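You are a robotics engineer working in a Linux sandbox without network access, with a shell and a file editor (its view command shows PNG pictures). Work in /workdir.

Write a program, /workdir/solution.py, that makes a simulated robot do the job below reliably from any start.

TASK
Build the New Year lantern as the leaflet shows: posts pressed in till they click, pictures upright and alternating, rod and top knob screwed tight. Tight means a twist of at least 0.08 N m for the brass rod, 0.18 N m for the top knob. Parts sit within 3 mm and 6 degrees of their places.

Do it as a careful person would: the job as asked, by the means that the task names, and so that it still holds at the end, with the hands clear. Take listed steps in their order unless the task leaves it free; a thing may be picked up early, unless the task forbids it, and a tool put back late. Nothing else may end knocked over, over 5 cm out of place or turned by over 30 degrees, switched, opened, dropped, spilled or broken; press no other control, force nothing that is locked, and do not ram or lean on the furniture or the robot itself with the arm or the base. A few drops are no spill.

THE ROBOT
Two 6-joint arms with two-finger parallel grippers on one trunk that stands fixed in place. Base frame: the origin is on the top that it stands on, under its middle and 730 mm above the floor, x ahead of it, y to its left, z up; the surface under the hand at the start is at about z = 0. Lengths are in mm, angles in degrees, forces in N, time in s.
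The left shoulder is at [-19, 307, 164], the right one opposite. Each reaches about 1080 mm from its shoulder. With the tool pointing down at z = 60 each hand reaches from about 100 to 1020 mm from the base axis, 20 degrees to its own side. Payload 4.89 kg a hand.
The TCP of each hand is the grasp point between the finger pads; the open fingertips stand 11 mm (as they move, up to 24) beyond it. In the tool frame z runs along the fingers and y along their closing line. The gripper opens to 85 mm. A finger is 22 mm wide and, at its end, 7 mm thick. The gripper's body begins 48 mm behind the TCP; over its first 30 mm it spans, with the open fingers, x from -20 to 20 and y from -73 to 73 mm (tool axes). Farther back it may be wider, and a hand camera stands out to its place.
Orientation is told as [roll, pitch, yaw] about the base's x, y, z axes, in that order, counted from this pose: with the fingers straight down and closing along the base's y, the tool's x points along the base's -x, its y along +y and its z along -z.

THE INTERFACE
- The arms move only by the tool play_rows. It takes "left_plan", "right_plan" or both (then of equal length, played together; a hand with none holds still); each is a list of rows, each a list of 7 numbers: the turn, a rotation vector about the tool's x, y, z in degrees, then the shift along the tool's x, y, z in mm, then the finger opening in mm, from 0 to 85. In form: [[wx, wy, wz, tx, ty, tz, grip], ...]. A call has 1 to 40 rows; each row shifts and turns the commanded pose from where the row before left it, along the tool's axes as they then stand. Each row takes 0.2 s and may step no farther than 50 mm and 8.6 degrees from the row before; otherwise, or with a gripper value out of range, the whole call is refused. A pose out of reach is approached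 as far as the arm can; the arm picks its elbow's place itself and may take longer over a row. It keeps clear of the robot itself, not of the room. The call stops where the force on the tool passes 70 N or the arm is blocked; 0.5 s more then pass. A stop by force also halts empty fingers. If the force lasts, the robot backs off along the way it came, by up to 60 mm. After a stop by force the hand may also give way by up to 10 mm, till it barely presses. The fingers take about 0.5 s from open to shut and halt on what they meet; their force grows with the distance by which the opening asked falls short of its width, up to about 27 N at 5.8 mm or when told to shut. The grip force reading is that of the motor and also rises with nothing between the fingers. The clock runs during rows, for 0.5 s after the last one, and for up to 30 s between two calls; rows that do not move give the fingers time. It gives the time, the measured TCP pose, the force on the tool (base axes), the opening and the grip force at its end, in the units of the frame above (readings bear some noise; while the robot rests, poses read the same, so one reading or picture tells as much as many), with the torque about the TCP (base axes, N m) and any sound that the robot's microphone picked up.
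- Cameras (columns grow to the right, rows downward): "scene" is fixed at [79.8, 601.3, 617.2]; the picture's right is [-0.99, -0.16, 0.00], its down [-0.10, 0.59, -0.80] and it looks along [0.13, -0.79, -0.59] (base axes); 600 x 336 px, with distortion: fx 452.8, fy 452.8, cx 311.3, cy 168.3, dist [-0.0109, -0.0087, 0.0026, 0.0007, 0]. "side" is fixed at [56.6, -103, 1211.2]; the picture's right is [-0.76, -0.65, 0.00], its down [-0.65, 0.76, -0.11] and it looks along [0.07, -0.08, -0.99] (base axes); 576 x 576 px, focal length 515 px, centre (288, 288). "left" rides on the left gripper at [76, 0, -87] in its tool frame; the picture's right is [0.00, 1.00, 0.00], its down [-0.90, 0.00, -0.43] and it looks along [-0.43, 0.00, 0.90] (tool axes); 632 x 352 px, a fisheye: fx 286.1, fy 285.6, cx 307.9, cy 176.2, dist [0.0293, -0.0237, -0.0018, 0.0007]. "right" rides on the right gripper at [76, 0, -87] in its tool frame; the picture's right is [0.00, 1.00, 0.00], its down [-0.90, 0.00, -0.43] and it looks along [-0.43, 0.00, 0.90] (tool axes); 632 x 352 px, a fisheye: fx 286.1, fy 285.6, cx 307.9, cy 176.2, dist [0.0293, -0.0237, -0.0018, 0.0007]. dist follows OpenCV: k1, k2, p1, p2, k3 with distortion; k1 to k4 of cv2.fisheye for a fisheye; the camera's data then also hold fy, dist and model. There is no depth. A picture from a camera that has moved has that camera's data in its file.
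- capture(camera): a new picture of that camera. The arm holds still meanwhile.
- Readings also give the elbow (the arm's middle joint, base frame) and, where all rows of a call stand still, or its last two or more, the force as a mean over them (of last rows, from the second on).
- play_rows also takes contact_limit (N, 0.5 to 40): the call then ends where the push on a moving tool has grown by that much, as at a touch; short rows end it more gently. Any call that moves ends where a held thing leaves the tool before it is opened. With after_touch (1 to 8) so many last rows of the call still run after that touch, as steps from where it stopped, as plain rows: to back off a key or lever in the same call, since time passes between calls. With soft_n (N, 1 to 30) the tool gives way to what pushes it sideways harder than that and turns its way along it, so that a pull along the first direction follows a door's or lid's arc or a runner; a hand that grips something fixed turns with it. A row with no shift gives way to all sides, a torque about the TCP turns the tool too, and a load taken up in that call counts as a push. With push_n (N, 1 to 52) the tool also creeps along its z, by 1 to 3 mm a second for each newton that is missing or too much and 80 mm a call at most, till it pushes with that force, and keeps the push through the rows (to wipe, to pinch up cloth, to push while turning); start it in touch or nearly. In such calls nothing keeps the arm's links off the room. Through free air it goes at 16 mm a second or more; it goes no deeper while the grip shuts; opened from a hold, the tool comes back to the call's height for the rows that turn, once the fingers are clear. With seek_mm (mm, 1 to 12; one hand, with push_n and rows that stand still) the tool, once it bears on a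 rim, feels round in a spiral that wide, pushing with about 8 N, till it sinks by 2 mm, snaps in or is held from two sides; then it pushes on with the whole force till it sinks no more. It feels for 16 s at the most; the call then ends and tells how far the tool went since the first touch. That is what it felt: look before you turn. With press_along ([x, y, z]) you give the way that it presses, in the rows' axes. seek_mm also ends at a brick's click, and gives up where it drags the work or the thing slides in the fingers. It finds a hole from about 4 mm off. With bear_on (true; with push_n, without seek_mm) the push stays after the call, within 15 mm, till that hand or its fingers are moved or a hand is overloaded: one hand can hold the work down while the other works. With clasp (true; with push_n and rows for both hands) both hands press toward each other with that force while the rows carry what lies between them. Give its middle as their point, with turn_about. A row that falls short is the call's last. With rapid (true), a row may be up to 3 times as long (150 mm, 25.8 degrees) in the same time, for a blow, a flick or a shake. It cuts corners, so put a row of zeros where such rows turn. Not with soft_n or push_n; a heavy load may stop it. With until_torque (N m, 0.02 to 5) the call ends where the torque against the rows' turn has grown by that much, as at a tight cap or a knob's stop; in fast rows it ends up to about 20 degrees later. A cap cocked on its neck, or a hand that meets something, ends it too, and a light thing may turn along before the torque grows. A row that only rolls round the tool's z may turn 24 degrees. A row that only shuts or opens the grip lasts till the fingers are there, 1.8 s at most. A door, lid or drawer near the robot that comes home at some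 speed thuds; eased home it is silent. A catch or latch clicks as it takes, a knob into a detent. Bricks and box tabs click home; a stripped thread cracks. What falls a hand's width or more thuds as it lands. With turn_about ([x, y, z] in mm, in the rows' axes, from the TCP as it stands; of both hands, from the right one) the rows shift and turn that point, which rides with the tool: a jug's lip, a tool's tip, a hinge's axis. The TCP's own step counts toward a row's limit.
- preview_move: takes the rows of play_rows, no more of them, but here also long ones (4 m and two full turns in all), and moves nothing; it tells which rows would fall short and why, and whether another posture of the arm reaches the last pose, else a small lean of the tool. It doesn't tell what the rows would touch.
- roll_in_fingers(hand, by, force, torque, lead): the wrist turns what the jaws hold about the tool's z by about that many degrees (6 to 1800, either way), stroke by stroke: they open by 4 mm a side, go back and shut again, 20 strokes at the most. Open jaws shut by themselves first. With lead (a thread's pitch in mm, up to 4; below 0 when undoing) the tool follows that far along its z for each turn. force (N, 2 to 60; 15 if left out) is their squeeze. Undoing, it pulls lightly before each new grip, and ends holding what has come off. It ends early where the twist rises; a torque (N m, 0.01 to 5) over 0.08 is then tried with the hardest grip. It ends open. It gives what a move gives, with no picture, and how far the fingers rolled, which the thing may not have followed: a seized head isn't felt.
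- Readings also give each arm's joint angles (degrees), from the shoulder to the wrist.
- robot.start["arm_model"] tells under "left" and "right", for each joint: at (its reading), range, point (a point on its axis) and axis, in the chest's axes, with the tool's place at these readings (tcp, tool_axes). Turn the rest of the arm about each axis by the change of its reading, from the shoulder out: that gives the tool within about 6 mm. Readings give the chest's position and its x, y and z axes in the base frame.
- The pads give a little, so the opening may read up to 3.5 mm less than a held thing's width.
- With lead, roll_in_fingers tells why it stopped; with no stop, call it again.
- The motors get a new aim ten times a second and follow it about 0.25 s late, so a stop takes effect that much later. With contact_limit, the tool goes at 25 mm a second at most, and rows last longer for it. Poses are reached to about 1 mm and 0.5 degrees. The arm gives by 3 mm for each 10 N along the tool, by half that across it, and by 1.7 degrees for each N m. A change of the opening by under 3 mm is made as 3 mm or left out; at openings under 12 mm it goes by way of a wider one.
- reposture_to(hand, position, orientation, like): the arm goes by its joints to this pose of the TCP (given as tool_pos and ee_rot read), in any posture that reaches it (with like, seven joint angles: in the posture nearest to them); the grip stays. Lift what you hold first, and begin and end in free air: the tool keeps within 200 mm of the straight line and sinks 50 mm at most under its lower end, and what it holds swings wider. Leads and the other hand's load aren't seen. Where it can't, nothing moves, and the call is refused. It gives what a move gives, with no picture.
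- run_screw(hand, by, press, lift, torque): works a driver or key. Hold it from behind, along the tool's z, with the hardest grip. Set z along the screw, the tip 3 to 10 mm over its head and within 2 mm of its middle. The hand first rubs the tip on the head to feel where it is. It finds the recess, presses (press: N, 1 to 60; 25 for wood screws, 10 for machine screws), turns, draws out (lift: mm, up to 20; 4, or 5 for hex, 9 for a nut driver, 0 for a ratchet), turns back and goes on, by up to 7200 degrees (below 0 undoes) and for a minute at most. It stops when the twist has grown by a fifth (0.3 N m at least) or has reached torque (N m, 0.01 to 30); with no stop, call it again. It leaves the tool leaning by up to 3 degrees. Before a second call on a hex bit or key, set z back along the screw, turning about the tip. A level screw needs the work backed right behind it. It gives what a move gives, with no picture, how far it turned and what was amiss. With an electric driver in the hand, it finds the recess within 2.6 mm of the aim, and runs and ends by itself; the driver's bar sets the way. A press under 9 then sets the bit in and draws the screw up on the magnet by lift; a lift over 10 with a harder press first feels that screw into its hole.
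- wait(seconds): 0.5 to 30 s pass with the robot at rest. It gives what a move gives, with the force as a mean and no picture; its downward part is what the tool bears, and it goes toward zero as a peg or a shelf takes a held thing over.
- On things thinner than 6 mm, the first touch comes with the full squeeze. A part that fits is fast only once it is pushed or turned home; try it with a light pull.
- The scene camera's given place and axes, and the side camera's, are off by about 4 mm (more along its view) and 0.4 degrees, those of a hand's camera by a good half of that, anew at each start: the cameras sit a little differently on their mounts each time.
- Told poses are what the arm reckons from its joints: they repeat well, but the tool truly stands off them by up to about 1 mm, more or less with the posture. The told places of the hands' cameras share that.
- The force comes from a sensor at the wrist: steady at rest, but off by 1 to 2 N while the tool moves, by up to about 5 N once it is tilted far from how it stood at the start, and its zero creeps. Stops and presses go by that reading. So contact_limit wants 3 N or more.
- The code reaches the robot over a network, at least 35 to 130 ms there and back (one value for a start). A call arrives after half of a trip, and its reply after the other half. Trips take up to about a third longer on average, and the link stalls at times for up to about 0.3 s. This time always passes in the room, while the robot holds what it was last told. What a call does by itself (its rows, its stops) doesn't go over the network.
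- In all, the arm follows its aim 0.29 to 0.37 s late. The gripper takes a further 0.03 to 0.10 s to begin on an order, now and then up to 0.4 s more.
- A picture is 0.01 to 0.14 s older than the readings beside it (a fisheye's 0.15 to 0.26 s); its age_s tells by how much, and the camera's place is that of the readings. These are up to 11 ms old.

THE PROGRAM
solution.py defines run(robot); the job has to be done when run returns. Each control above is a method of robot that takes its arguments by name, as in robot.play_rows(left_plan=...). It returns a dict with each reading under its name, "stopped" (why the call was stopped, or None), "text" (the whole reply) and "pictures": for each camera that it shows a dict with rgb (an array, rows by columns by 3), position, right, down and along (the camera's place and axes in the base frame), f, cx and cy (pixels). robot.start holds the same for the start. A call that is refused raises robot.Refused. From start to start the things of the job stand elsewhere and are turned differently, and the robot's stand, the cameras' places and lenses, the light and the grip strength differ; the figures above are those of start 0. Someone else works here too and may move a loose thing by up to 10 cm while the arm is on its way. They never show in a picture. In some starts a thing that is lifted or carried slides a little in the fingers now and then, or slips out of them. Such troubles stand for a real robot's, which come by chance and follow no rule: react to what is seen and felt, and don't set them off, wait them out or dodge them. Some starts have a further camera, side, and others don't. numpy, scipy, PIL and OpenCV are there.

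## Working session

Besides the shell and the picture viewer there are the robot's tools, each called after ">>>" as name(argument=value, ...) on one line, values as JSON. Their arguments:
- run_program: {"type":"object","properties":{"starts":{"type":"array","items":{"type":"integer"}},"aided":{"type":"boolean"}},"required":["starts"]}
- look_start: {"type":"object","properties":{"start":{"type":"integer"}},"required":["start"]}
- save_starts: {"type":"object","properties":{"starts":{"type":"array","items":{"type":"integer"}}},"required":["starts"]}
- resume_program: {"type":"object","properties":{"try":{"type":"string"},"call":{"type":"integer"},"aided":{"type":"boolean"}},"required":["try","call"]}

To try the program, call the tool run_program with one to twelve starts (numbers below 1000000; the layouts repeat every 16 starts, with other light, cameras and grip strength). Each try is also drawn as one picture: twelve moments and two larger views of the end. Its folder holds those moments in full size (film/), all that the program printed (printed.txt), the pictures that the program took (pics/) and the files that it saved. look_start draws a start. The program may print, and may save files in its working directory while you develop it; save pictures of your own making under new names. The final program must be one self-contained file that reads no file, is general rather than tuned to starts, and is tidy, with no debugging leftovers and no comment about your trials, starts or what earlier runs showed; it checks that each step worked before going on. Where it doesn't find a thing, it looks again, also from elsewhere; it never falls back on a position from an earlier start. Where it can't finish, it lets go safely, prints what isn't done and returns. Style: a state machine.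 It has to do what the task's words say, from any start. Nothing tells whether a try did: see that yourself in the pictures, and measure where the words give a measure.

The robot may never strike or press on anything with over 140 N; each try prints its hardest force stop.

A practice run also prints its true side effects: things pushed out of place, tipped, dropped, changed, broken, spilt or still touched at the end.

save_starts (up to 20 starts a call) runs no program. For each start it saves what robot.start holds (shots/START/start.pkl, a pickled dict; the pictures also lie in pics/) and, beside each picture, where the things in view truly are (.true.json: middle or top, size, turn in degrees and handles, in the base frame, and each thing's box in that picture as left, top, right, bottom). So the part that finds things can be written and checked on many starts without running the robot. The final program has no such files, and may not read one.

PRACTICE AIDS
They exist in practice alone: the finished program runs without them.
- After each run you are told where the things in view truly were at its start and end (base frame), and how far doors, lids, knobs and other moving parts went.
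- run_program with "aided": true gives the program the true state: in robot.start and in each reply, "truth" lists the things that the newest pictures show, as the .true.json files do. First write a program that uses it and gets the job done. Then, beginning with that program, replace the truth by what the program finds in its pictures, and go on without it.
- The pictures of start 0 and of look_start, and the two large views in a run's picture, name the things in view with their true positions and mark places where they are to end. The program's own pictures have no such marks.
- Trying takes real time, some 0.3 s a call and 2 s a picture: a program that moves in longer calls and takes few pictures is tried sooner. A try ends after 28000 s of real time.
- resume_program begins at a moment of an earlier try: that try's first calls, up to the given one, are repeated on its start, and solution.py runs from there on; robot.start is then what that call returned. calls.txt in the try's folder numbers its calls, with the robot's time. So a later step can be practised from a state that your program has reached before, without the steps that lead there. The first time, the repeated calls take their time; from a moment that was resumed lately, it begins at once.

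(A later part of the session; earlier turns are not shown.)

```bash
cd /workdir; cat src/f_eye.py
```

```text
# ---------------------------------------------------------------- looking

TABLE_SPOTS = np.array([(x, y, 20) for x in range(-60, 700, 40) for y in range(-1100, 320, 40)], float)
HULL_STEP, HULL_LEVELS = 20.0, vec(12, 35, 65, 100, 140, 185, 235, 290)
GOOD_FIT = 0.45

# A fitted pose, the share of the outline that lies on edges there, the share of the body that has the right colour,
# and whether that is enough to believe it.
Sighting = collections.namedtuple("Sighting", "pose on_edges tone good")


def convincing(kind, on_edges, tone):
    if kind in (RACK, STAND):
        return on_edges > 0.34
    if tone is None:
        return on_edges > GOOD_FIT
    return tone > 0.1 and on_edges > max(0.15 if kind is POST else 0.3, 0.62 - 0.55 * tone)


def likeness(views, points, colour, blockers):
    """The share of the points that have this colour in the views, or None where they are out of sight."""
    shares = vec([], *[sample(view.colours, view.pixels(points))[in_sight(view, points, blockers)] @ colour
                       for view in views])
    return float(np.minimum(shares, 1).mean()) if len(shares) > 3 else None


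def upright_lead(views, thing, blockers):
    """How much more a pane or a post looks right way round at its pose than the other way, from -1 to 1."""
    if thing.kind is POST:
        tip, past = (likeness(views, thing.pose(points), POST.colour, blockers) for points in (PIN_TIP, PAST_FOOT))
        return (0.5 if tip is None else tip) - (0.5 if past is None else past)
    leads, weights = [0.0], [0.03]
    for view in views if thing.kind in PANES else ():
        side = thing.pose.R[:, 1] @ unit(view.camera.p - thing.pose(thing.kind.middle))
        points = thing.pose(PANE_FACE + (0, math.copysign(2, side), 0))
        seen, heights = in_sight(view, points, blockers), PANE_FACE[:, 2]
        if abs(side) > 0.15 and seen.mean() > 0.4:
            red, green, _ = sample(view.tones, view.pixels(points)).T + 0.05
            paint_on = np.maximum(green / red - np.median((green / red)[seen]), 0)
            paint_on /= paint_on[seen].mean() + 1e-4
            top, bottom = (np.mean(vec(paint_on[seen & end], [0.4] * 20)) for end in (heights > 92, heights < 34))
            leads.append(np.clip(1.5 * (top - bottom), -1, 1))
            weights.append(abs(side) * seen.mean() ** 2)
    return float(np.average(leads, weights=weights))


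def onto_bands(view, pose):
    """A held post's pose, shifted and swivelled between the fingers to where the view clearly shows its gold bands."""
    axis, centres, shifts = pose.R[:, 2], pose(np.outer(POST_BANDS, UP)), np.linspace(-20, 20, 161)
    front = unit(np.cross(view.tool.R[:, 1], axis))
    front *= math.copysign(1, front @ (view.camera.p - pose.p))
    arc = np.array([7 * turn(angle * axis) @ front for angle in range(-40, 41, 10)])
    for centre in centres:
        spots = centre + arc + np.add.outer((-2.7, 0, 2.7), shifts)[..., None, None] * front
        behind, on, ahead = sample(view.tones, view.pixels(spots)).mean(2) @ (0, 1, -1)
        ridge = (on - np.maximum(behind, ahead)) * np.exp(-(shifts / 22) ** 2)
        if ridge.max() > 0.015 and 0.15 < unit(view.camera.p - centre - 7 * front) @ front < 0.82:
            centre += shifts[ridge.argmax()] * front
    found = unit(centres[1] - centres[0])
    return Pose(centres[0] - POST_BANDS[0] * found, turn(np.degrees(np.cross(axis, found))) @ pose.R)


def sight(view, camera, spots, blockers):
    """How well a hand camera at this pose would see each spot, from 0 to 1."""
    rays, centres = spots - camera.p, blockers[:, :3] - camera.p
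    away = np.linalg.norm(rays, axis=1)
    along = unit(rays) @ centres.T
    passing = np.sum(centres ** 2, 1) - along ** 2
    covered = np.any((passing < blockers[:, 3] ** 2) & (along > 0) & (along < away[:, None]), 1)
    return view.shows(view.pixels(spots, camera)) * ~covered * np.minimum(1, -rays[:, 2] / away * (520 / away) ** 2)


def vantages(swings, count=900):
    """Joint angles that hold the hand high over the table."""
    draw = np.random.default_rng(0).uniform
    for _ in range(count):
        lift, bend = draw(-25, 40), draw(25, 115)
        q = vec(swings[int(draw(0, len(swings)))], lift, 0, bend, lift + bend + draw(-55, 45), draw(45, 135),
                draw(-160, 160))
        points, tool = chain(q)
        if 380 < tool.p[2] < 680 and (points[5] - ARM_BASE) @ heading(q[0]) > 130:
            yield q


def arm_bulk(q):
    return np.vstack([PEDESTAL, arm_balls(chain(q)[0])[:-5]])


def clutter_seen(views, known):
    """Solids for what stands on the table besides the known things: all that no view looks past to bare wood."""
    cells = np.dstack(np.meshgrid(*[np.arange(a, b, HULL_STEP) for a, b in zip(TABLE_LOW + 20, TABLE_HIGH + (0, 300))],
                                  indexing="ij"))
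    points = np.stack([np.dstack([cells, np.full(cells.shape[:2], z)]) for z in HULL_LEVELS])
    free = np.zeros(points.shape[:3], bool)
    for view in views:
        wood = cv2.erode(((view.colours[..., 0] > 0.4) * view.open).astype(np.uint8), np.ones((5, 5), np.uint8))
        free |= sample(wood, view.pixels(points), cv2.INTER_NEAREST) > 0
    height = vec(0, HULL_LEVELS + 15)[np.cumprod(~free, 0).sum(0)]
    ground = points[0].reshape(-1, 3)
    footprints = np.vstack([known, solid(ARM_BASE, 0, SHOULDER_SWEEP), solid((0, 0), 0, 70)])
    height[footprint_gaps(ground, footprints).reshape(height.shape) < 38] = 0
    table = np.flatnonzero(free[0][(cells[:, 0, 0] > 100) & (cells[:, 0, 0] < 520)].mean(0) > 0.4)
    edge = cells[0, table.min(), 1] - HULL_STEP
    height[:, :table.min() + 3] = 0
    labels, _ = ndimage.label(height)
    height[np.bincount(labels.ravel())[labels] < 4] = 0
    height = ndimage.maximum_filter(height, 2)[1::2, 1::2]
    centres = cells[1::2, 1::2] - HULL_STEP / 2
    solids = [solid(centres[at], height[at], 0, (HULL_STEP, HULL_STEP)) for at in zip(*np.nonzero(height))]
    return np.vstack(solids + [solid((300, edge - 500), 12, 0, (600, 500))]), edge


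class Eye:
    """Takes pictures with the hand cameras, and finds and measures things in them."""

    def __init__(self, arm, world):
        self.arm, self.world = arm, world
        self.mount = CAMERA_MOUNT
        self.lens = View(arm.robot.start["pictures"]["right"], arm.tool)

    def snap(self, hand="right"):
        picture = self.arm.robot.capture(camera=hand)["pictures"][hand]
        reply = self.arm.reply
        view = View(picture, read_tool(reply, hand), reply[hand + "_finger_gap"],
                    self.mount if hand == "right" else CAMERA_MOUNT)
        left_arm = arm_bulk(vec(reply["left_joint angles"])) * (1, -1, 1, 1)
        view.hide(np.vstack([MAST, arm_bulk(self.arm.joints), left_arm]))
        return view

    def look_round(self, count, seen, swings=None, interest=1.0):
        """Views from the high places that add most to what has been seen of the table's spots."""
        room = self.arm.room()
        least = vec(22, -math.inf if swings is not None else 10, 8)
        swings = np.arange(-120.0, 70, 10) if swings is None else swings
        places = np.array([q for q in vantages(swings) if np.all(room(q) > least)]).reshape(-1, 7)
        sights = np.array([sight(self.lens, tool_at(q) @ CAMERA_MOUNT, TABLE_SPOTS,
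                                 np.vstack([self.world.fixed, arm_bulk(q)])) for q in places])
        untried, views = np.ones(len(places), bool), []
        while len(views) < count and untried.any():
            gain = (interest * np.exp(-seen) * (1 - np.exp(-sights))).sum(1)
            best = np.argmax(untried * (gain + 1e-6) / (900 + np.abs(places - self.arm.joints).max(1)))
            way = find_route(self.arm.joints, places[best], room, tries=0)
            if way is None and abs(places[best, 0] - self.arm.joints[0]) > 5:
                untried &= places[:, 0] != places[best, 0]
            untried[best] = False
            if way is not None and self.arm.follow(way):
                views.append(self.snap())
                seen += sights[best]
        return views

    def look_at(self, point, distance, yaw=None, lean=0.0):
        """A view of the point from about this far, yaw and lean, or from as near to that as there is room."""
        room, now = self.arm.room(), self.arm.joints
        sides = (-0.9, 0.9) if self.arm.held and self.arm.held.kind.radius > 27 else (0,)
        options, turns, leans = [], range(-180, 180, 20), (0, -20, -40, 20, 40)
        for turned, leant, away, aside in itertools.product(turns, leans, (1, 1.3, 1.7), sides):
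            axes = tool_axes(turned + (yaw or 0), lean + leant)
            camera = Pose(R=axes) @ CAMERA_MOUNT
            q = joints_for(Pose(point - camera.p - away * distance * camera.R @ unit(vec(aside, 0, 1)), axes))
            if q is not None:
                change = np.abs(q - now).max() / 4 if yaw is None else abs(turned)
                options.append((change + 1.5 * abs(leant) + 100 * away, q))
        fitting = (q for _, q in sorted(options, key=lambda option: option[0]) if np.all(room(q) > (18, 6, 5))
                   and sight(self.lens, tool_at(q) @ CAMERA_MOUNT, point[None], arm_bulk(q))[0] > 0)
        for q in itertools.islice(fitting, 12):
            way = find_route(self.arm.joints, q, room, tries=0)
            if way is not None and self.arm.follow(way):
                return self.snap()
        return None

    def look_about(self, point, distance, stances=((0, 1, 0), (110, 1, -15), (220, 1, 0))):
        """Views of the point, each from a stance: a turn from where the hand is, a share of the distance, a lean."""
        yaw, way = bearing(-self.arm.tool.R[:, 0]), 1 if self.arm.joints[6] > 0 else -1
        views = [self.look_at(point, share * distance, yaw + way * turned, lean) for turned, share, lean in stances]
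        return [view for view in views if view]

    def shape_of(self, members):
        """The outline function of some things together, in the frame of the first."""
        if len(members) == 1:
            return members[0].kind.outline
        seats = [members[0].pose.inverse() @ thing.pose for thing in members]
        solids = np.vstack([thing.solids(seat) for thing, seat in zip(members, seats)])

        def shape(eye):
            outline = np.vstack([moved(seat, thing.kind.outline(seat.inverse()(eye)))
                                 for thing, seat in zip(members, seats)])
            return outline[~hidden(outline[:, :3], eye, solids)]

        return shape

    def blockers(self, members, views):
        """The solids of the other things that may hide these."""
        solids, middle = self.world.known(members), members[0].pose.p
        reach = max(norm((view.camera.p - middle)[:2]) for view in views) + 110
        return solids[footprint_gaps(middle[None], solids, nearest=False)[0] < reach]

    def sighting(self, views, members, shifts, turns, slack):
        """Fits the pose of the first of some things, near where it is thought to be, to the views."""
        thing, shape, blockers = members[0], self.shape_of(members), self.blockers(members, views)
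        pose = search_outline(views, shape, thing.pose, shifts, turns, blockers)
        pose, on_edges, _ = fit_outline(views, shape, pose, slack, blockers)
        tone = likeness(views, pose(thing.kind.core), thing.kind.colour, blockers) if len(members) == 1 else None
        return Sighting(pose, on_edges, tone, convincing(thing.kind, on_edges, tone))

    def measure(self, views, thing, shifts=disc(0), turns=(0,), slack=None):
        """Looks for a thing, with all that it holds, near where it should be; notes where it is if it is found."""
        seen = self.sighting(views, self.world.group(thing), shifts, turns, thing.slack if slack is None else slack)
        note("measure", thing, seen.pose, seen.on_edges, seen.tone, views, None, seen.good)
        if seen.good:
            thing.put(seen.pose, thing.holder)
        return seen.good

    def confirm(self, view, thing, *search, **options):
        """Measures a thing that has to be there; one that has just been searched for is believed without that."""
        believed, thing.just_found = thing.just_found, False
        if not self.measure([view], thing, *search, **options) and not believed:
            raise Missing(thing)

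    def fits(self, views, members, start):
        """Sightings of some things near a rough pose: resting on the table, if that is close, and as they seem."""
        thing, kind = members[0], members[0].kind
        thing.put(kind.flipped(start) if kind is TUBE and start.tilt > 90 else start)
        turns = range(-30, 30, 3) if kind.fold == 6 else range(-6, 7, 2)
        shifts = disc(0.45 * kind.radius, 2.5) if kind.radius > 60 else disc(8, 1.3)
        free = self.sighting(views, members, shifts, turns, vec(6, 6, 6, 6, 6, 6 * bool(kind.fold))).pose
        rest = kind.resting(free, 10)
        for variant in [rest] * bool(rest) + [free] * (not kind.resting(free)):
            thing.put(variant)
            yield self.sighting(views, members, disc(4 * (variant is rest)), (0,), thing.slack), variant is rest

    def candidates(self, views, thing, centre, reach, guesses):
        """Sightings of a thing, however it lies, within reach of the centre, with their merits; the best first."""
        kind, members, last = thing.kind, self.world.group(thing), thing.pose
        others = [other for other in self.world.things if other.pose and other not in members]
        thing.put(Pose())
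        coloured = [member for member in members if member.kind not in (RACK, STAND)] or members
        colour = np.max([member.kind.colour for member in coloured], 0)
        clutter = [skin_of(vec(block[:7], 0, block[8])) for block in self.world.clutter[:-1] if last]
        backdrops = [Backdrop(view, others, clutter, colour) for view in views]
        body = np.vstack([member.pose(member.kind.core) for member in coloured])
        if kind in (RACK, STAND) or len(members) > 1:
            drawn = [Pose()], last.yaw + vec(-28, 28) * (kind is not BASE), 0
        else:
            drawn = [Pose(), kind.lying or Pose()] + [ON_EDGE] * (kind in PANES), (0, 360), 90 if kind.lying else 15
        poses = likely_poses(backdrops, np.vstack([member.solids() for member in coloured]), *drawn, centre, reach)
        around = self.world.known(members)

        def rated(start):
            for seen, rests in self.fits(views, members, start):
                thing.put(seen.pose)
                verdict, shown = sum(backdrop.verdicts(seen.pose(body)) for backdrop in backdrops).mean(1)
                gap = point_gaps(thing.points, around).min()
                sunk = max(0, -gap - 3) * (rests or start not in guesses)
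                unseen = seen.tone is None and len(members) == 1
                doubt = 0.03 * sunk + 0.2 * (gap > 10 and not rests) + 0.5 * (seen.pose.tilt > 135 or unseen)
                doubt -= 0.25 * (kind in (RACK, STAND))  # their wood hardly stands out from the table's
                lead = upright_lead(views, thing, self.blockers(members, views))
                yield seen.on_edges + 0.8 * verdict / (shown + 0.3) + 0.3 * lead - doubt, seen

        found = sorted((pair for start in poses + guesses for pair in rated(start)), key=lambda pair: -pair[0])
        if kind.lying and kind is not TUBE:
            found += [pair for _, seen in found[:4] for pair in rated(kind.flipped(seen.pose))]
        found.sort(key=lambda pair: -pair[0])
        thing.put(last)
        note("candidates", thing, centre, reach, guesses, views, found)
        return found

    def finds(self, thing, guesses):
        """Poses of a thing that hold up from close by, with their merits: near where it was last, then anywhere."""
        kind, last, covered = thing.kind, thing.pose, np.zeros(len(TABLE_SPOTS))
        centre, views = (last(kind.middle) if last else ARM_BASE) * (1, 1, 0), []
        self.world.haunt(thing, guesses)
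        for reach in (230, 450, FAR) if last else (FAR, FAR):
            thing.put(last)
            near = 0.02 + (np.linalg.norm(TABLE_SPOTS - centre, axis=1) < reach)
            views += self.look_about(centre, 380) if reach < 300 else self.look_round(5, covered, None, near)
            leads = []
            for merit, far in self.candidates(views, thing, centre, reach, guesses) if views else ():
                apart = all(norm(far.pose(kind.middle) - other.pose(kind.middle)) > 40 for _, other in leads)
                if apart and (far.tone is None or far.tone > 0.2):
                    leads.append((merit, far))
            self.world.haunt(thing, [far.pose for _, far in leads[:3]])
            for merit, seen in leads[:2]:
                middle = seen.pose(kind.middle)
                thing.put(seen.pose)
                close = self.look_about(middle, 200 + kind.radius)
                if len(close) > 1:
                    near_by = [seen.pose] + [guess for guess in guesses if norm(guess(kind.middle) - middle) < 60]
                    merit, seen = self.candidates(close, thing, middle, 40, near_by)[0]
                if seen.good and seen.on_edges > 0.4:
                    yield merit, seen.pose

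    def search(self, thing, guesses):
        """Finds a thing anew, and looks on while the best find leaves a doubt; tells whether it found it."""
        best = (0.7, None)
        for find in self.finds(thing, guesses):
            best = max(best, find, key=lambda pair: pair[0])
            if best[0] > 0.95:
                break
        thing.put(best[1])
        thing.just_found = best[1] is not None
        return thing.just_found

    def settle_on(self, views, thing):
        """Lays a roughly placed thing on its edges in several far views."""
        members = self.world.group(thing)
        shape, blockers = self.shape_of(members), self.world.known(members)
        views = sorted((view for view in views if view.shows(view.pixels(thing.pose(thing.kind.skin))).mean() > 0.6),
                       key=lambda view: norm(view.camera.p - thing.pose.p))[:4]
        if views:
            pose = search_outline(views, shape, thing.pose, disc(18, 2), range(-10, 11, 2), blockers)
            thing.put(fit_outline(views, shape, pose, thing.slack, blockers, (3, 2))[0])

    def align(self, views, base):
        """Fits the camera's place on the hand to views of the base, which stands on the table."""
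        shifts = np.vstack([disc(18, 1.5) + z * UP for z in (-10, -5, 0, 5, 10)])
        self.confirm(views[0], base, shifts, range(-8, 9, 2), slack=vec(8, 8, 6, 0, 0, 8))
        base.put(flat(base.pose.p, base.pose.yaw))
        pose, on_edges, mount = fit_outline(views, BASE.outline, base.pose, base.slack, self.blockers([base], views),
                                            (9, 9, 6, 4, 3, 2, 2), vec(3, 3, 4, 0.5, 0.5, 0.5))
        note("calibrate", base, pose, on_edges, CAMERA_MOUNT.inverse() @ mount)
        if on_edges < GOOD_FIT:
            raise Missing(base)
        base.put(pose)
        self.mount = mount

    def calibrate(self, base):
        """Looks at the base from all round and aligns the camera; tells whether there was room for enough views."""
        self.arm.opening = 85.0
        views = self.look_about(base.pose((0, 0, BASE_TOP)), 190, (
            (0, 1, 0), (80, 1.6, 0), (160, 1, -20), (240, 1, 0), (240, 1.2, -55), (300, 1.05, 25), (40, 1.2, -50)))
        if len(views) > 1:
            self.align(views, base)
        return len(views) > 4
```

```bash
cd /workdir; cat tmp/ov.py; cat tmp/rr.py; ls runs/040_start120 | head; ls runs/040_start120/pics | sed -n 1,200p | tr '\n' ' '
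```

```text
import sys
args=sys.argv[1:]; sys.argv=['x']
exec(open('/workdir/tmp/rr.py').read())
ims=[]
for a in args:
    r,*ns=a.split(':'); r=r if '_' in r else '034_start'+r
    R=recs(r)
    for n in ns:
        if n.endswith('f'):
            im=picture(r,int(n[:-1]))['rgb'][...,::-1].copy(); cv2.putText(im,a.split(':')[0]+' '+n,(3,14),0,0.5,(255,255,255),1); ims.append(im)
        else: ims+=[overlay(r,x) for x in R if x['thing'] is not None and x['pic']==int(n)]
show(ims,1600)
exec(open('/workdir/tmp/off.py').read())
import json
def rundir(r): return f'/workdir/runs/{r}' if glob.glob(f'/workdir/runs/{r}') else sorted(glob.glob(f'/workdir/runs/{r}*'))[-1]
def recs(r): return pickle.load(open(rundir(r)+'/rec.pkl','rb'))
def restore(rec):
    class F: start=pickle.load(open('/workdir/shots/2/start.pkl','rb'))
    job=Job(F); W=job.world
    e=Rotation.from_matrix(rec['tool'][1]@TOOL_DOWN).as_euler('xyz',degrees=True)
    job.arm.reply=dict(F.start,**{'right_tool_pos':rec['tool'][0],'right_ee_rot':e,'right_joint angles':rec['q'],'right_finger_gap':rec['gap']}); job.arm.aim=job.arm.tool; job.arm.opening=rec['opening']
    for t,(h,s) in zip(W.things,rec['things']):
        t.holder=None if h is None else job.arm if h=='arm' else W.things[h]; t.seat=s and Pose(*s)
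        if h=='arm': job.arm.held=t
    W.clutter,W.fixed,job.table_edge=rec['clutter'],rec['fixed'],rec['edge']; job.tracks=rec.get('tracks',NO_SOLIDS); job.homes={W.things[k]:Pose(*p) for k,p in (rec['home'] or {}).items()}; job.eye.mount=Pose(*rec['mount'])
    return job
def picture(r,n,hand='right'):
    caps=[int(l.split()[0]) for l in open(rundir(r)+'/calls.txt') if 'capture' in l]; fs=sorted((f[:-4] for f in glob.glob(rundir(r)+'/pics/*.png') if '/000_' not in f),key=lambda f:int(f.split('/')[-1].split('_')[0]))
    f=fs[len(fs)-len(caps)+caps.index(n)]; j=json.load(open(f+'.json')); j['rgb']=cv2.imread(f+'.png')[...,::-1].copy(); return j
def recview(r,rec):
    v=View(picture(r,rec['pic']),Pose(*rec['tool']),rec['gap'],Pose(*rec['mount'])); v.hide(np.vstack([MAST,arm_bulk(rec['q'])])); return v
def overlay(r,rec,scale=2,alone=None,**k):
    job=restore(rec); th=job.world.things[rec['thing']]; v=recview(r,rec)
    mem=[th] if (rec['tone'] is not None if alone is None else alone) else [m for m in job.world.group(th) if m.pose]
    return draw(v,job.eye.shape_of(mem),Pose(*rec['pose']),scale,label=f"{rec['pic']} {th.kind.name} {rec['q_edges']:.2f}",**k)
if sys.argv[0].endswith('rr.py'):
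    r=sys.argv[1]; want=set(map(int,sys.argv[2:]))
    show([overlay(r,x) for x in recs(r) if x['thing'] is not None and x['pic'] in want],1600)
calls.txt
film
film.png
log.txt
pics
printed.txt
rec.pkl
solution.py
000_left.json 000_left.png 000_right.json 000_right.png 000_scene.json 000_scene.png 000_side.json 000_side.png 003_left.json 003_left.png 006_left.json 006_left.png 008_left.json 008_left.png 012_right.json 012_right.png 014_right.json 014_right.png 016_right.json 016_right.png 019_right.json 019_right.png 022_right.json 022_right.png 024_right.json 024_right.png 027_right.json 027_right.png 029_right.json 029_right.png 032_right.json 032_right.png 035_right.json 035_right.png 044_right.json 044_right.png 047_right.json 047_right.png 049_right.json 049_right.png 052_right.json 052_right.png 054_right.json 054_right.png 057_right.json 057_right.png 060_right.json 060_right.png 063_right.json 063_right.png 066_right.json 066_right.png 077_right.json 077_right.png 080_right.json 080_right.png 082_right.json 082_right.png 084_right.json 084_right.png 088_right.json 088_right.png 090_right.json 090_right.png 092_right.json 092_right.png 095_right.json 095_right.png 097_right.json 097_right.png 104_right.json 104_right.png 1051_right.json 1051_right.png 1056_right.json 1056_right.png 109_right.json 109_right.png 1130_right.json 1130_right.png 1134_right.json 1134_right.png 1141_right.json 1141_right.png 1143_right.json 1143_right.png 1150_right.json 1150_right.png 1154_right.json 1154_right.png 120_right.json 120_right.png 1227_right.json 1227_right.png 122_right.json 122_right.png 1231_right.json 1231_right.png 129_right.json 129_right.png 1306_right.json 1306_right.png 1310_right.json 1310_right.png 1383_right.json 1383_right.png 1387_right.json 1387_right.png 138_right.json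 138_right.png 1394_right.json 1394_right.png 1396_right.json 1396_right.png 1403_right.json 1403_right.png 1407_right.json 1407_right.png 142_right.json 142_right.png 1481_right.json 1481_right.png 148_right.json 148_right.png 1490_right.json 1490_right.png 1498_right.json 1498_right.png 1500_right.json 1500_right.png 1508_right.json 1508_right.png 1510_right.json 1510_right.png 157_right.json 157_right.png 160_right.json 160_right.png 168_right.json 168_right.png 176_right.json 176_right.png 178_right.json 178_right.png 187_right.json 187_right.png 193_right.json 193_right.png 195_right.json 195_right.png 203_right.json 203_right.png 209_right.json 209_right.png 213_right.json 213_right.png 220_right.json 220_right.png 234_right.json 234_right.png 236_right.json 236_right.png 244_right.json 244_right.png 252_right.json 252_right.png 254_right.json 254_right.png 262_right.json 262_right.png 268_right.json 268_right.png 270_right.json 270_right.png 279_right.json 279_right.png 284_right.json 284_right.png 286_right.json 286_right.png 294_right.json 294_right.png 301_right.json 301_right.png 303_right.json 303_right.png 310_right.json 310_right.png 317_right.json 317_right.png 319_right.json 319_right.png 326_right.json 326_right.png 328_right.json 328_right.png 336_right.json 336_right.png 340_right.json 340_right.png 
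```

```bash
cd /workdir; cat src/c_view.py
```

```text
# ---------------------------------------------------------------- pictures and outlines

CAMERA_MOUNT = Pose((76, 0, -87), Rotation.from_matrix([[0, -0.903, -0.43], [1, 0, 0], [0, -0.43, 0.903]]).as_matrix())


COLOURS = ("wood", "red", "dark", "gold", "green", "white", "cream")


def ramp(value, none, full):
    return np.clip((value - none) / (full - none), 0, 1)


def colour_shares(rgb, usable):
    """How much each pixel looks like each of the job's colours, judged against the table's wood."""
    logs = np.log(cv2.GaussianBlur(rgb.astype(np.float32), (0, 0), 0.7) + 6)
    hues = np.dstack([logs[..., 0] - logs[..., 1], logs[..., 1] - logs[..., 2], logs[..., 1]])
    wood, pool = vec(0.15, 0.27, 4.9), hues[::3, ::3][usable[::3, ::3] > 0]
    for window in (1.0, 0.6, 0.6):
        alike = pool[np.all(np.abs(pool - wood) < (0.11 * window, 0.14 * window, 0.8), 1)]
        wood = np.median(alike, 0) if len(alike) > 200 else wood
    red, yellow, light = np.moveaxis(hues - wood.astype(np.float32), 2, 0)
    tint = red - 0.4 * yellow
    scarlet = ramp(tint, 0.2, 0.35) * ramp(light + red, -0.6, -0.35)
    gold = ramp(yellow - 0.9 * np.maximum(red, 0), 0.2, 0.4)
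    return np.dstack([
        ramp(np.abs(tint), 0.09, 0.05) * ramp(yellow, -0.14, -0.09) * ramp(yellow, 0.3, 0.2) * ramp(light, -1.4, -1.1),
        scarlet, ramp(tint, 0.06, 0.14) * ramp(light + red, -0.1, -0.35) * (1 - scarlet) * (1 - gold), gold,
        ramp(red, -0.18, -0.3) * ramp(yellow, -0.25, -0.15),
        ramp(yellow, -0.07, -0.12) * ramp(np.abs(red + 0.08), 0.14, 0.09) * ramp(light, -0.6, -0.3),
        ramp(tint, -0.02, -0.045) * ramp(red, -0.25, -0.18) * ramp(yellow, -0.15, -0.1) * ramp(yellow, 0.4, 0.3)])


class View:
    """A hand camera's picture, which maps between points and pixels."""

    def __init__(self, picture, tool, opening=85.0, mount=CAMERA_MOUNT):
        self.rgb = np.asarray(picture["rgb"])
        self.focal = vec(picture["f"], picture.get("fy", picture["f"]))
        self.centre = vec(picture["cx"], picture["cy"])
        self.bend = vec(picture["dist"])
        self.tool = tool
        self.camera = tool @ mount
        self.tones = cv2.GaussianBlur(np.sqrt(self.rgb.astype(np.float32) / 255), (0, 0), 0.6)
        rows, columns = np.indices(self.rgb.shape[:2])
        self.open = (np.hypot(columns - self.centre[0], rows - self.centre[1]) < 1.07 * self.focal[0]).astype(np.uint8)
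        self.open[:3] = self.open[-3:] = self.open[:, :3] = self.open[:, -3:] = 0
        self.hide(placed(tool, np.vstack([HAND_BODY[:2], hand_balls(opening)[len(HAND_BODY):]])), 3)

    def colours(self):
        return colour_shares(self.rgb, self.open).astype(np.float32)

    def hide(self, balls, margin=0.0):
        """Marks the pixels that these balls cover as telling nothing."""
        local = (balls[:, :3] - self.camera.p) @ self.camera.R
        away = np.linalg.norm(local, axis=1)
        for pixel, size, ahead in zip(self.pixels(balls[:, :3]), (balls[:, 3] + margin) / away, local[:, 2] / away):
            if size < 1 and ahead > 0.17:
                cv2.circle(self.open, tuple(int(round(c)) for c in pixel),
                           int(1.08 * self.focal[0] * math.asin(size)) + 1, 0, -1)

    def distortion(self, angle):
        return 1 + np.polyval(vec(self.bend[::-1], 0), angle ** 2)

    def pixels(self, points, camera=None):
        camera = camera or self.camera
        local = (np.asarray(points, float) - camera.p) @ camera.R
        out = np.hypot(local[..., 0], local[..., 1]) + 1e-9
        angle = np.minimum(np.arctan2(out, local[..., 2]), 1.4)
        return local[..., :2] * (angle * self.distortion(angle) / out)[..., None] * self.focal + self.centre

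    def rays(self, pixels):
        offset = (np.asarray(pixels, float) - self.centre) / self.focal
        bent = np.hypot(offset[..., 0], offset[..., 1]) + 1e-9
        angle = bent
        for _ in range(8):
            angle = bent / self.distortion(np.minimum(angle, 1.4))
        local = np.concatenate([offset * (np.sin(angle) / bent)[..., None], np.cos(angle)[..., None]], -1)
        return local @ self.camera.R.T

    def shows(self, pixels):
        return sample(self.open, pixels, cv2.INTER_NEAREST) > 0


def sample(image, pixels, method=cv2.INTER_LINEAR):
    """The image's values at any array of pixels; zero outside it."""
    spots = np.asarray(pixels, np.float32).reshape(-1, 2)
    padded = np.resize(spots, (len(spots) // 1024 + 1, 1024, 2))
    values = cv2.remap(image, padded, None, method).reshape(-1, *image.shape[2:])
    return values[:len(spots)].reshape(*np.shape(pixels)[:-1], *image.shape[2:])


# An outline has a row for each sample of an edge: its point, its tangent, the direction across it, and
# 1 where the picture gets lighter in that direction, -1 where darker, 0 where it may do either.

def segment(a, b, across, lighter=0, spacing=3.0):
    a, b = vec(a), vec(b)
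    count = max(2, round(norm(b - a) / spacing))
    points = a + (b - a) * (np.arange(count)[:, None] + 0.5) / count
    return np.c_[points, np.tile(vec(unit(b - a), across, lighter), (count, 1))]


def circle(radius, z, lighter=0, centre=(0, 0), count=24):
    out = np.array([heading(360 * k / count) for k in range(count)])
    return np.c_[vec(centre[:2], z) + radius * out, np.cross(UP, out), out, np.full(count, lighter)]


def rectangle(half_x, half_y, z, lighter=0, spacing=3.0):
    return np.vstack([segment((-half_x, s * half_y, z), (half_x, s * half_y, z), (0, s, 0), lighter, spacing)
                      for s in (-1, 1)] +
                     [segment((s * half_x, -half_y * 0.7, z), (s * half_x, half_y * 0.7, z), (s, 0, 0), lighter,
                              spacing) for s in (-1, 1)])


def moved(pose, outline):
    return np.c_[pose(outline[:, :3]), outline[:, 3:6] @ pose.R.T, outline[:, 6:9] @ pose.R.T, outline[:, 9]]


def sixfold(outline):
    return np.vstack([moved(flat((0, 0), 60 * k), outline) for k in range(6)])


def hexagon(radius, z, lighter=0, spacing=5.0):
    return sixfold(segment(radius * heading(0) + z * UP, radius * heading(60) + z * UP, heading(30), lighter, spacing))


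def flanks(eye, radius, low, high, centre=(0, 0), lighter=0, spacing=4.0):
    """The two lines along which an upright cylinder's side turns away from the eye."""
    towards = vec(eye[:2], 0) - vec(centre[:2], 0)
    spread = math.degrees(math.acos(min(1.0, radius / (norm(towards) + 1e-9))))
    outs = [heading(bearing(towards) + s * spread) for s in (-1, 1)]
    return np.vstack([segment(vec(centre[:2], low) + radius * out, vec(centre[:2], high) + radius * out, out,
                              lighter, spacing) for out in outs])


def facing(outline, eye, sign=1):
    """The samples whose outward direction points to the eye's side, or with sign -1 away from it."""
    return outline[sign * np.sum((eye - outline[:, :3]) * outline[:, 6:9], 1) > 0]


def in_picture(view, outline):
    """Pixels and unit normals of an outline that is given in the base frame."""
    pixels = view.pixels(outline[:, :3])
    along = unit(view.pixels(outline[:, :3] + 0.2 * outline[:, 3:6]) - pixels)
    normals = np.c_[-along[:, 1], along[:, 0]]
    outward = np.sum(normals * (view.pixels(outline[:, :3] + 0.2 * outline[:, 6:9]) - pixels), 1)
    return pixels, normals * np.where(outward < 0, -1, 1)[:, None]


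EDGE_FLOOR, EDGE_FULL = 0.02, 0.09
EDGE_ERROR, INDEPENDENT_EDGES = 0.35, 16


def edge_profiles(view, outline, reach):
    """For each sample, how strong an edge lies at each half pixel along its normal."""
    pixels, normals = in_picture(view, outline)
    offsets = np.arange(-2 * reach - 2, 2 * reach + 3) / 2
    spots = pixels[:, None] + offsets[:, None] * normals[:, None]
    sideways = np.c_[normals[:, 1], -normals[:, 0]][:, None]
    tones = sum(sample(view.tones, spots + s * sideways) for s in (-1.2, 0, 1.2)) / 3
    change = tones[:, 4:] - tones[:, :-4]
    strength = np.linalg.norm(change, axis=2)
    strength[(change @ vec(0.5, 0.3, 0.2)) * outline[:, 9:] < 0] = 0
    seen = view.shows(spots)
    strength[~(seen[:, 4:] & seen[:, :-4])] = 0
    return pixels, normals, offsets[2:-2], strength


def find_edges(view, outline, reach):
    """The nearest clear edge to each sample: its pixel, the normal there, a weight and the offset."""
    pixels, normals, offsets, strength = edge_profiles(view, outline, reach)
    before, middle, after = strength[:, :-2], strength[:, 1:-1], strength[:, 2:]
    peaks = (middle >= before) & (middle > after) & (middle > EDGE_FLOOR) & (before > 0) & (after > 0)
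    merit = peaks * np.sqrt(middle) * np.exp(-0.7 * (offsets[1:-1] / reach) ** 2)
    rows, best = np.arange(len(pixels)), merit.argmax(1)
    a, b, c = before[rows, best], middle[rows, best], after[rows, best]
    offset = offsets[1:-1][best] + 0.25 * (a - c) / np.minimum(a - 2 * b + c, -1e-6)
    weight = (merit[rows, best] > 0) * np.minimum(1, b / EDGE_FULL)
    offset = np.where(weight > 0, offset, 0)
    return pixels + offset[:, None] * normals, normals, weight, offset


def nudged(pose, change):
    """The pose shifted and turned along its own axes."""
    return pose @ Pose(change[:3], turn(change[3:]))


def in_sight(view, points, blockers):
    return view.shows(view.pixels(points)) & ~hidden(points, view.camera.p, blockers, 1.0)


def fit_outline(views, shape, pose, slack, blockers=NO_SOLIDS, reaches=(4, 3, 2, 2), mount_slack=None):
    """Fits a shape's pose to the edges in the views.

    shape(eye) gives the outline seen from eye, in the thing's own frame; slack says how far each of the pose's
    six values may stray. With mount_slack the camera's mount is fitted too. Gives the pose, the share of
    the visible outline that lies on edges, and the mount.
    """
    mount = views[0].tool.inverse() @ views[0].camera
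    scale = vec(slack, np.zeros(6) if mount_slack is None else mount_slack)
    free = np.flatnonzero(scale)

    def unpack(values):
        change = np.zeros(12)
        change[free] = values * scale[free]
        return nudged(pose, change[:6]), nudged(mount, change[6:])

    def match(values, reach):
        thing, camera = unpack(values)
        found = []
        for view in views:
            view.camera = view.camera if mount_slack is None else view.tool @ camera
            outline = shape(thing.inverse()(view.camera.p))
            outline = outline[in_sight(view, thing(outline[:, :3]), blockers)]
            if len(outline):
                found.append((view, outline[:, :3], *find_edges(view, moved(thing, outline), reach)))
        return found

    def errors(values, found):
        thing, camera = unpack(values)
        return vec(*[np.sum(normals * (view.pixels(thing(points), None if mount_slack is None else view.tool @ camera)
                                       - pixels), 1) for view, points, pixels, normals, *_ in found])

    values, unity = np.zeros(len(free)), np.eye(len(free))
    for reach in reaches if len(free) else ():
        found = match(values, reach)
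        if not found:
            return pose, 0.0, mount
        trust = vec(*[weight ** 2 * min(1, INDEPENDENT_EDGES / len(weight)) for *_, weight, _ in found])
        error = errors(values, found)
        slopes = np.stack([(errors(values + 0.01 * step, found) - error) / 0.01 for step in unity], 1)
        step = np.zeros(len(free))
        for spread in reach * vec(1, 0.6, 0.4, 0.3, 0.25, 0.25):
            weighted = slopes.T * trust / (1 + ((error + slopes @ step) / spread) ** 2) / EDGE_ERROR ** 2
            step = -np.linalg.solve(weighted @ slopes + unity, weighted @ error + values)
        values = values + step
    hits = [(weight > 0.3) & (np.abs(offset) < 1.0) for *_, weight, offset in match(values, 2)]
    thing, camera = unpack(values)
    return thing, float(vec(*hits).mean()) if sum(map(len, hits)) > 8 else 0.0, camera


def disc(reach, step=1.0):
    """Level shifts up to this long."""
    line = np.arange(-math.ceil(reach / step), math.ceil(reach / step) + 1) * step
    return np.array([(x, y, 0) for x in line for y in line if math.hypot(x, y) <= reach + 0.1], float)


def search_outline(views, shape, pose, shifts, turns=(0,), blockers=NO_SOLIDS):
    """The pose, shifted and turned about the upright by those of the given amounts that lay most of it on edges."""
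    best, lengths = (-1.0, pose), np.linalg.norm(shifts, axis=1)
    for angle in turns:
        thing, score = Pose(pose.p, yawed(angle) @ pose.R), -0.06 * lengths / (lengths.max() + 5)
        for view in views:
            outline = moved(thing, shape(thing.inverse()(view.camera.p)))
            outline = outline[~hidden(outline[:, :3], view.camera.p, blockers)]
            outline = outline[::max(1, len(outline) // 200)]
            if len(outline):
                _, normals = in_picture(view, outline)
                spots = view.pixels(outline[None, :, :3] + shifts[:, None])
                change = sample(view.tones, spots + 1.5 * normals) - sample(view.tones, spots - 1.5 * normals)
                strength = np.minimum(np.linalg.norm(change, axis=2) / (1.5 * EDGE_FULL), 1)
                strength[(change @ vec(0.5, 0.3, 0.2)) * outline[:, 9] < 0] = 0
                seen = view.shows(spots)
                score = score + (strength * seen).sum(1) / np.maximum(seen.sum(1), 0.6 * len(outline))
        if score.max() > best[0]:
            best = (float(score.max()), thing + shifts[score.argmax()])
    return best[1]
```

```bash
cd /workdir; cat src/d_parts.py
```

```text
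# ---------------------------------------------------------------- the parts

def lathe(*steps):
    """Solids for stacked cylinders, each given as radius, bottom and top."""
    return np.vstack([solid((0, 0), top, radius, bottom=bottom) for radius, bottom, top in steps])


def solids_at(pose, solids):
    """Solids of an upright thing, in the frame that its pose is given in."""
    out = solids.copy()
    out[:, :2] = solids[:, :2] @ pose.R[:2, :2].T + pose.p[:2]
    out[:, 2:4] = solids[:, 2:4] @ pose.R[:2, :2].T
    out[:, 7:] += pose.p[2]
    return out


def point_gaps(points, solids):
    points = np.reshape(points, (-1, 3))
    return solid_gaps(np.c_[points, np.zeros(len(points))], solids).min(1)


def footprint_gaps(points, solids, nearest=True):
    """Level distances from the points to the solids, or to the nearest of them."""
    gaps = solid_gaps(np.c_[points[:, :2], np.zeros((len(points), 2))],
                      np.c_[solids[:, :7], np.tile((-1e3, 1e3), (len(solids), 1))])
    return gaps.min(1, initial=1e3) if nearest else gaps


def skin_of(block):
    """Points all over a solid's side."""
    x, y, cos, sin, half_x, half_y, radius, bottom, top = block
    if radius > max(half_x, half_y):
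        count = max(6, round(radius / 4))
        rim = radius * np.array([heading(360 * k / count)[:2] for k in range(count)])
    else:
        corners = np.array([(-1, -1), (1, -1), (1, 1), (-1, 1)]) * (half_x + radius, half_y + radius)
        rim = np.vstack([np.linspace(a, b, math.ceil(norm(b - a) / 27), endpoint=False)
                         for a, b in zip(corners, np.roll(corners, -1, 0))])
    rim = rim @ np.array([[cos, sin], [-sin, cos]]) + (x, y)
    levels = np.linspace(bottom, top, math.ceil((top - bottom) / 30) + 1)
    return np.vstack([np.c_[rim, np.full(len(rim), z)] for z in levels])


def box_edges(half_x, half_y, bottom, top, spacing=4.0):
    uprights = [segment((sx * half_x, sy * half_y, bottom), (sx * half_x, sy * half_y, top), (sx, sy, 0), 0, spacing)
                for sx in (-1, 1) for sy in (-1, 1)]
    return np.vstack([rectangle(half_x, half_y, z, 0, spacing) for z in (bottom, top)] + uprights)


def paint(**shares):
    return np.array([shares.get(colour, 0.0) for colour in COLOURS], np.float32)


ON_SIDE = np.array([[0.0, 0.0, -1.0], [0.0, 1.0, 0.0], [1.0, 0.0, 0.0]])
ON_FACE = ON_SIDE @ yawed(-90)


class Kind:
    """A part's shape and look. Its own frame stands upright under its middle."""

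    def __init__(self, name, blocks, colour, edges, fold=0, turned=()):
        self.name, self.blocks, self.colour, self.edges = name, blocks, colour, edges
        self.fold, self.turned = fold, turned
        self.skins = [skin_of(block) for block in blocks]
        self.skin = np.vstack(self.skins)
        self.core = np.vstack([0.85 * skin + 0.15 * skin.mean(0) for skin in self.skins])
        self.height = blocks[:, 8].max()
        self.middle = self.height / 2 * UP
        self.radius = np.linalg.norm(self.skin[:, :2], axis=1).max()
        self.lying = None
        if self.height > 2 * self.radius:
            self.lying = Pose((self.height / 2, 0, blocks[0, 5] if fold else self.radius), ON_FACE if fold else ON_SIDE)

    def resting(self, pose, within=3.0):
        """The exact pose of standing or lying on the table that this pose comes within so many mm and degrees of."""
        middle, slopes = pose(self.middle), np.degrees(np.arccos(np.clip(np.abs(pose.R[2]), 0, 1)))
        if pose.tilt < within:
            rest = flat(middle, pose.yaw)
        elif self.lying and (slopes[1] if self.fold else 90 - slopes[2]) < within:
            rest = flat(middle, bearing(-pose.R[:, 2])) @ self.lying
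        else:
            return None
        return rest if abs(rest(self.middle)[2] - middle[2]) < within else None

    def flipped(self, pose):
        return pose @ Pose(2 * self.middle, turn((180, 0, 0)))

    def outline(self, eye):
        """The edges that an eye at this place in the part's frame can see."""
        outline = np.vstack([self.edges] + [flanks(eye, *step) for step in self.turned])
        return outline[~hidden(outline[:, :3], eye, self.blocks)]


def turned_kind(name, colour, steps, *edges):
    return Kind(name, lathe(*steps), colour, np.vstack(edges), turned=[s for s in steps if s[2] - s[1] > 7])


def hexagon_solids(radius, bottom, top, inner=0.0):
    """Three boxes that fill a hexagon, or six that make a hexagonal frame."""
    apothem, within = radius * 0.866, inner * 0.866
    if not inner:
        return np.vstack([solid((0, 0), top, 0, (radius / 2, apothem), 60 * k, bottom) for k in range(3)])
    return np.vstack([solid((apothem + within) / 2 * heading(30 + 60 * k), top, 0,
                            (radius / 2, (apothem - within) / 2), 120 + 60 * k, bottom) for k in range(6)])


def side_place(k, z=0.0):
    return flat(PANE_APOTHEM * heading(30 + 60 * k), 120 + 60 * k, z)


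POST_CIRCLE, PANE_APOTHEM = 70.0, 60.6
BASE_TOP, CROWN_SEAT = 25.7, 116.0
MAHOGANY, BRASS = paint(dark=1, red=0.6, white=0.4), paint(gold=1)

BASE = Kind("base", np.vstack([hexagon_solids(94, 0, 8), hexagon_solids(88, 8, BASE_TOP), lathe((4, BASE_TOP, 37))]),
            MAHOGANY, np.vstack([sixfold(circle(4.9, BASE_TOP, 1, (POST_CIRCLE, 0), 12)), hexagon(88, BASE_TOP),
                                 sixfold(moved(side_place(0), rectangle(27, 2.8, BASE_TOP, 1, 5)))]), 6)
CROWN = Kind("crown", hexagon_solids(90, 0, 10, 50), MAHOGANY,
             np.vstack([sixfold(circle(5.7, 10, 0, (POST_CIRCLE, 0), 12)), hexagon(90, 10), hexagon(50, 10),
                        sixfold(moved(side_place(0), rectangle(27.5, 3.25, 10, 0, 5)))]), 6)
ROOF = Kind("roof", np.vstack([hexagon_solids(80, 0, 18), hexagon_solids(100, 18, 20), lathe((62, 20, 27), (38, 27, 35),
                                                                                          (16.5, 35, 56))]),
            paint(red=1, dark=0.3), np.vstack([hexagon(100, 20), circle(16.5, 56), circle(7.8, 56, 1)]), 6)
ROD = turned_kind("rod", BRASS, [(7, 0, 155), (4, 155, 175)], circle(7, 0), circle(7, 155), circle(3.3, 175, count=12))
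RING = turned_kind("light ring", paint(white=1, gold=0.6), [(29, 0, 10), (24, 10, 20)], circle(29, 0, count=40),
                   circle(29, 10, count=40), circle(23.8, 20, count=32), circle(7.8, 20, 1))
TUBE = turned_kind("shade tube", paint(gold=1, dark=0.3), [(27.5, 0, 70)], circle(27.5, 0, count=40),
                   circle(27.5, 70, count=40), circle(25, 70, count=40))
POST_BANDS = (19.8, 90.8)
POST = turned_kind("post", paint(dark=1, red=0.6, gold=0.3),
                   [(4.4, 0, 10), (7, 10, 101), (4, 101, 113), (2.6, 113, 117)],
                   circle(4, 0, count=12), circle(7, 10, count=16), circle(7, 101, count=16), circle(2.5, 117, count=8),
                   *[circle(7, z + side, count=16) for z in POST_BANDS for side in (-1.5, 1.5)])
JADE = turned_kind("jade ring", paint(green=1), [(15, 0, 10)], circle(15, 0, count=32), circle(15, 10, count=32),
                   circle(4.9, 10, count=16))
KNOB = turned_kind("top knob", BRASS, [(13.7, 0, 16), (8.5, 16, 22), (4, 22, 28)], circle(13.7, 0, count=32),
                   circle(13.7, 16, count=32), circle(4, 28, count=16), circle(4.6, 0, 1, count=16))
PANE_EDGES = np.vstack([box_edges(26, 2, 0, 126, 6)] + [segment((x, -1, z), (x, 1, z), (x / 26, 0, 0), spacing=0.17)
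                                                        for x in (-26, 26) for z in (0, 126)])
BLOSSOM = Kind("blossom pane", solid((0, 0), 126, 0, (26, 2), bottom=0), paint(red=1, dark=0.7), PANE_EDGES, 2)
BAMBOO = Kind("bamboo pane", BLOSSOM.blocks, paint(cream=1, white=0.7, green=1), PANE_EDGES, 2)
PANES = (BLOSSOM, BAMBOO)
ON_EDGE = Pose((63, 0, 26), ON_SIDE)
# A pane's picture lies nearer to its top than to its bottom: it fills the last rows of these points, not the first.
PANE_FACE = np.array([(x, 0, z) for z in range(23, 104) for x in range(-19, 20, 2)], float)
# A post's top pin is longer than its foot, so the first points lie within it and the second ones beyond it.
PIN_TIP, PAST_FOOT = np.outer(np.arange(112.5, 116), UP), np.outer(np.arange(-5.0, -1.5), UP)
RACK_SLOTS = [flat((0, y), 0, 6) for y in (90, 54, 18, -18, -54, -90)]
RACK = Kind("rack", solid((0, 0), 30, 0, (31, 105), bottom=0), paint(wood=1),
            np.vstack([box_edges(31, 105, 0, 30, 5)] +
                      [segment((x, slot.p[1] + s * 2.5, 8), (x, slot.p[1] + s * 2.5, 30), (0, s, 0), 1)
                       for slot in RACK_SLOTS for s in (-1, 1) for x in (-31, 31)]), 2)
POST_HOLES = [flat((x, y), 0, 10) for y in (60, 20, -20) for x in (-21, 21)]
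ROD_HOLE = flat((0, -62), 0, 5)
STAND = Kind("stand", solid((0, 0), 20, 0, (39, 85), bottom=0), paint(wood=1),
             np.vstack([box_edges(39, 85, 0, 20, 5), circle(7, 20, 1, ROD_HOLE.p, 16)] +
                       [circle(4.3, 20, 1, hole.p, 12) for hole in POST_HOLES]), 1)


class Thing:
    """A part, or a holder of parts, and where it is thought to be."""

    def __init__(self, kind, holder=None, seat=None):
        self.kind, self.holder, self.seat = kind, holder, seat
        self.just_found = False

    @property
    def pose(self):
        """Its pose in the base frame, or None while that is unknown."""
        if self.holder is None or self.seat is None:
            return self.seat
        return self.holder.pose and self.holder.pose @ self.seat

    @property
    def points(self):
        return self.pose(self.kind.skin)

    @property
    def slack(self):
        """How far each of its pose's six values may stray: along the table if it is level, else only a little."""
        plumb = np.abs(self.pose.R[2]) > 0.99999
        slack = vec(20 * ~plumb, 15 * plumb) if plumb.any() else np.full(6, 0.7)
        return slack * vec(np.ones(5), bool(self.kind.fold))

    def put(self, pose, holder=None):
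        self.holder, self.seat = holder, holder.pose.inverse() @ pose if holder else pose

    def solids(self, pose=None):
        pose = pose or self.pose
        if pose.tilt < 3:
            return solids_at(pose, self.kind.blocks)
        boxes = []
        for points in map(pose, self.kind.skins):
            centre, size, yaw = cv2.minAreaRect(points[:, :2].astype(np.float32))
            boxes.append(solid(centre, points[:, 2].max(), 0, vec(size) / 2, yaw, points[:, 2].min()))
        return np.vstack(boxes)
```

```bash
cd /workdir; python tmp/ov.py 040_start120:308:315:322:329:336:383:389
```

```text
(no output)
```

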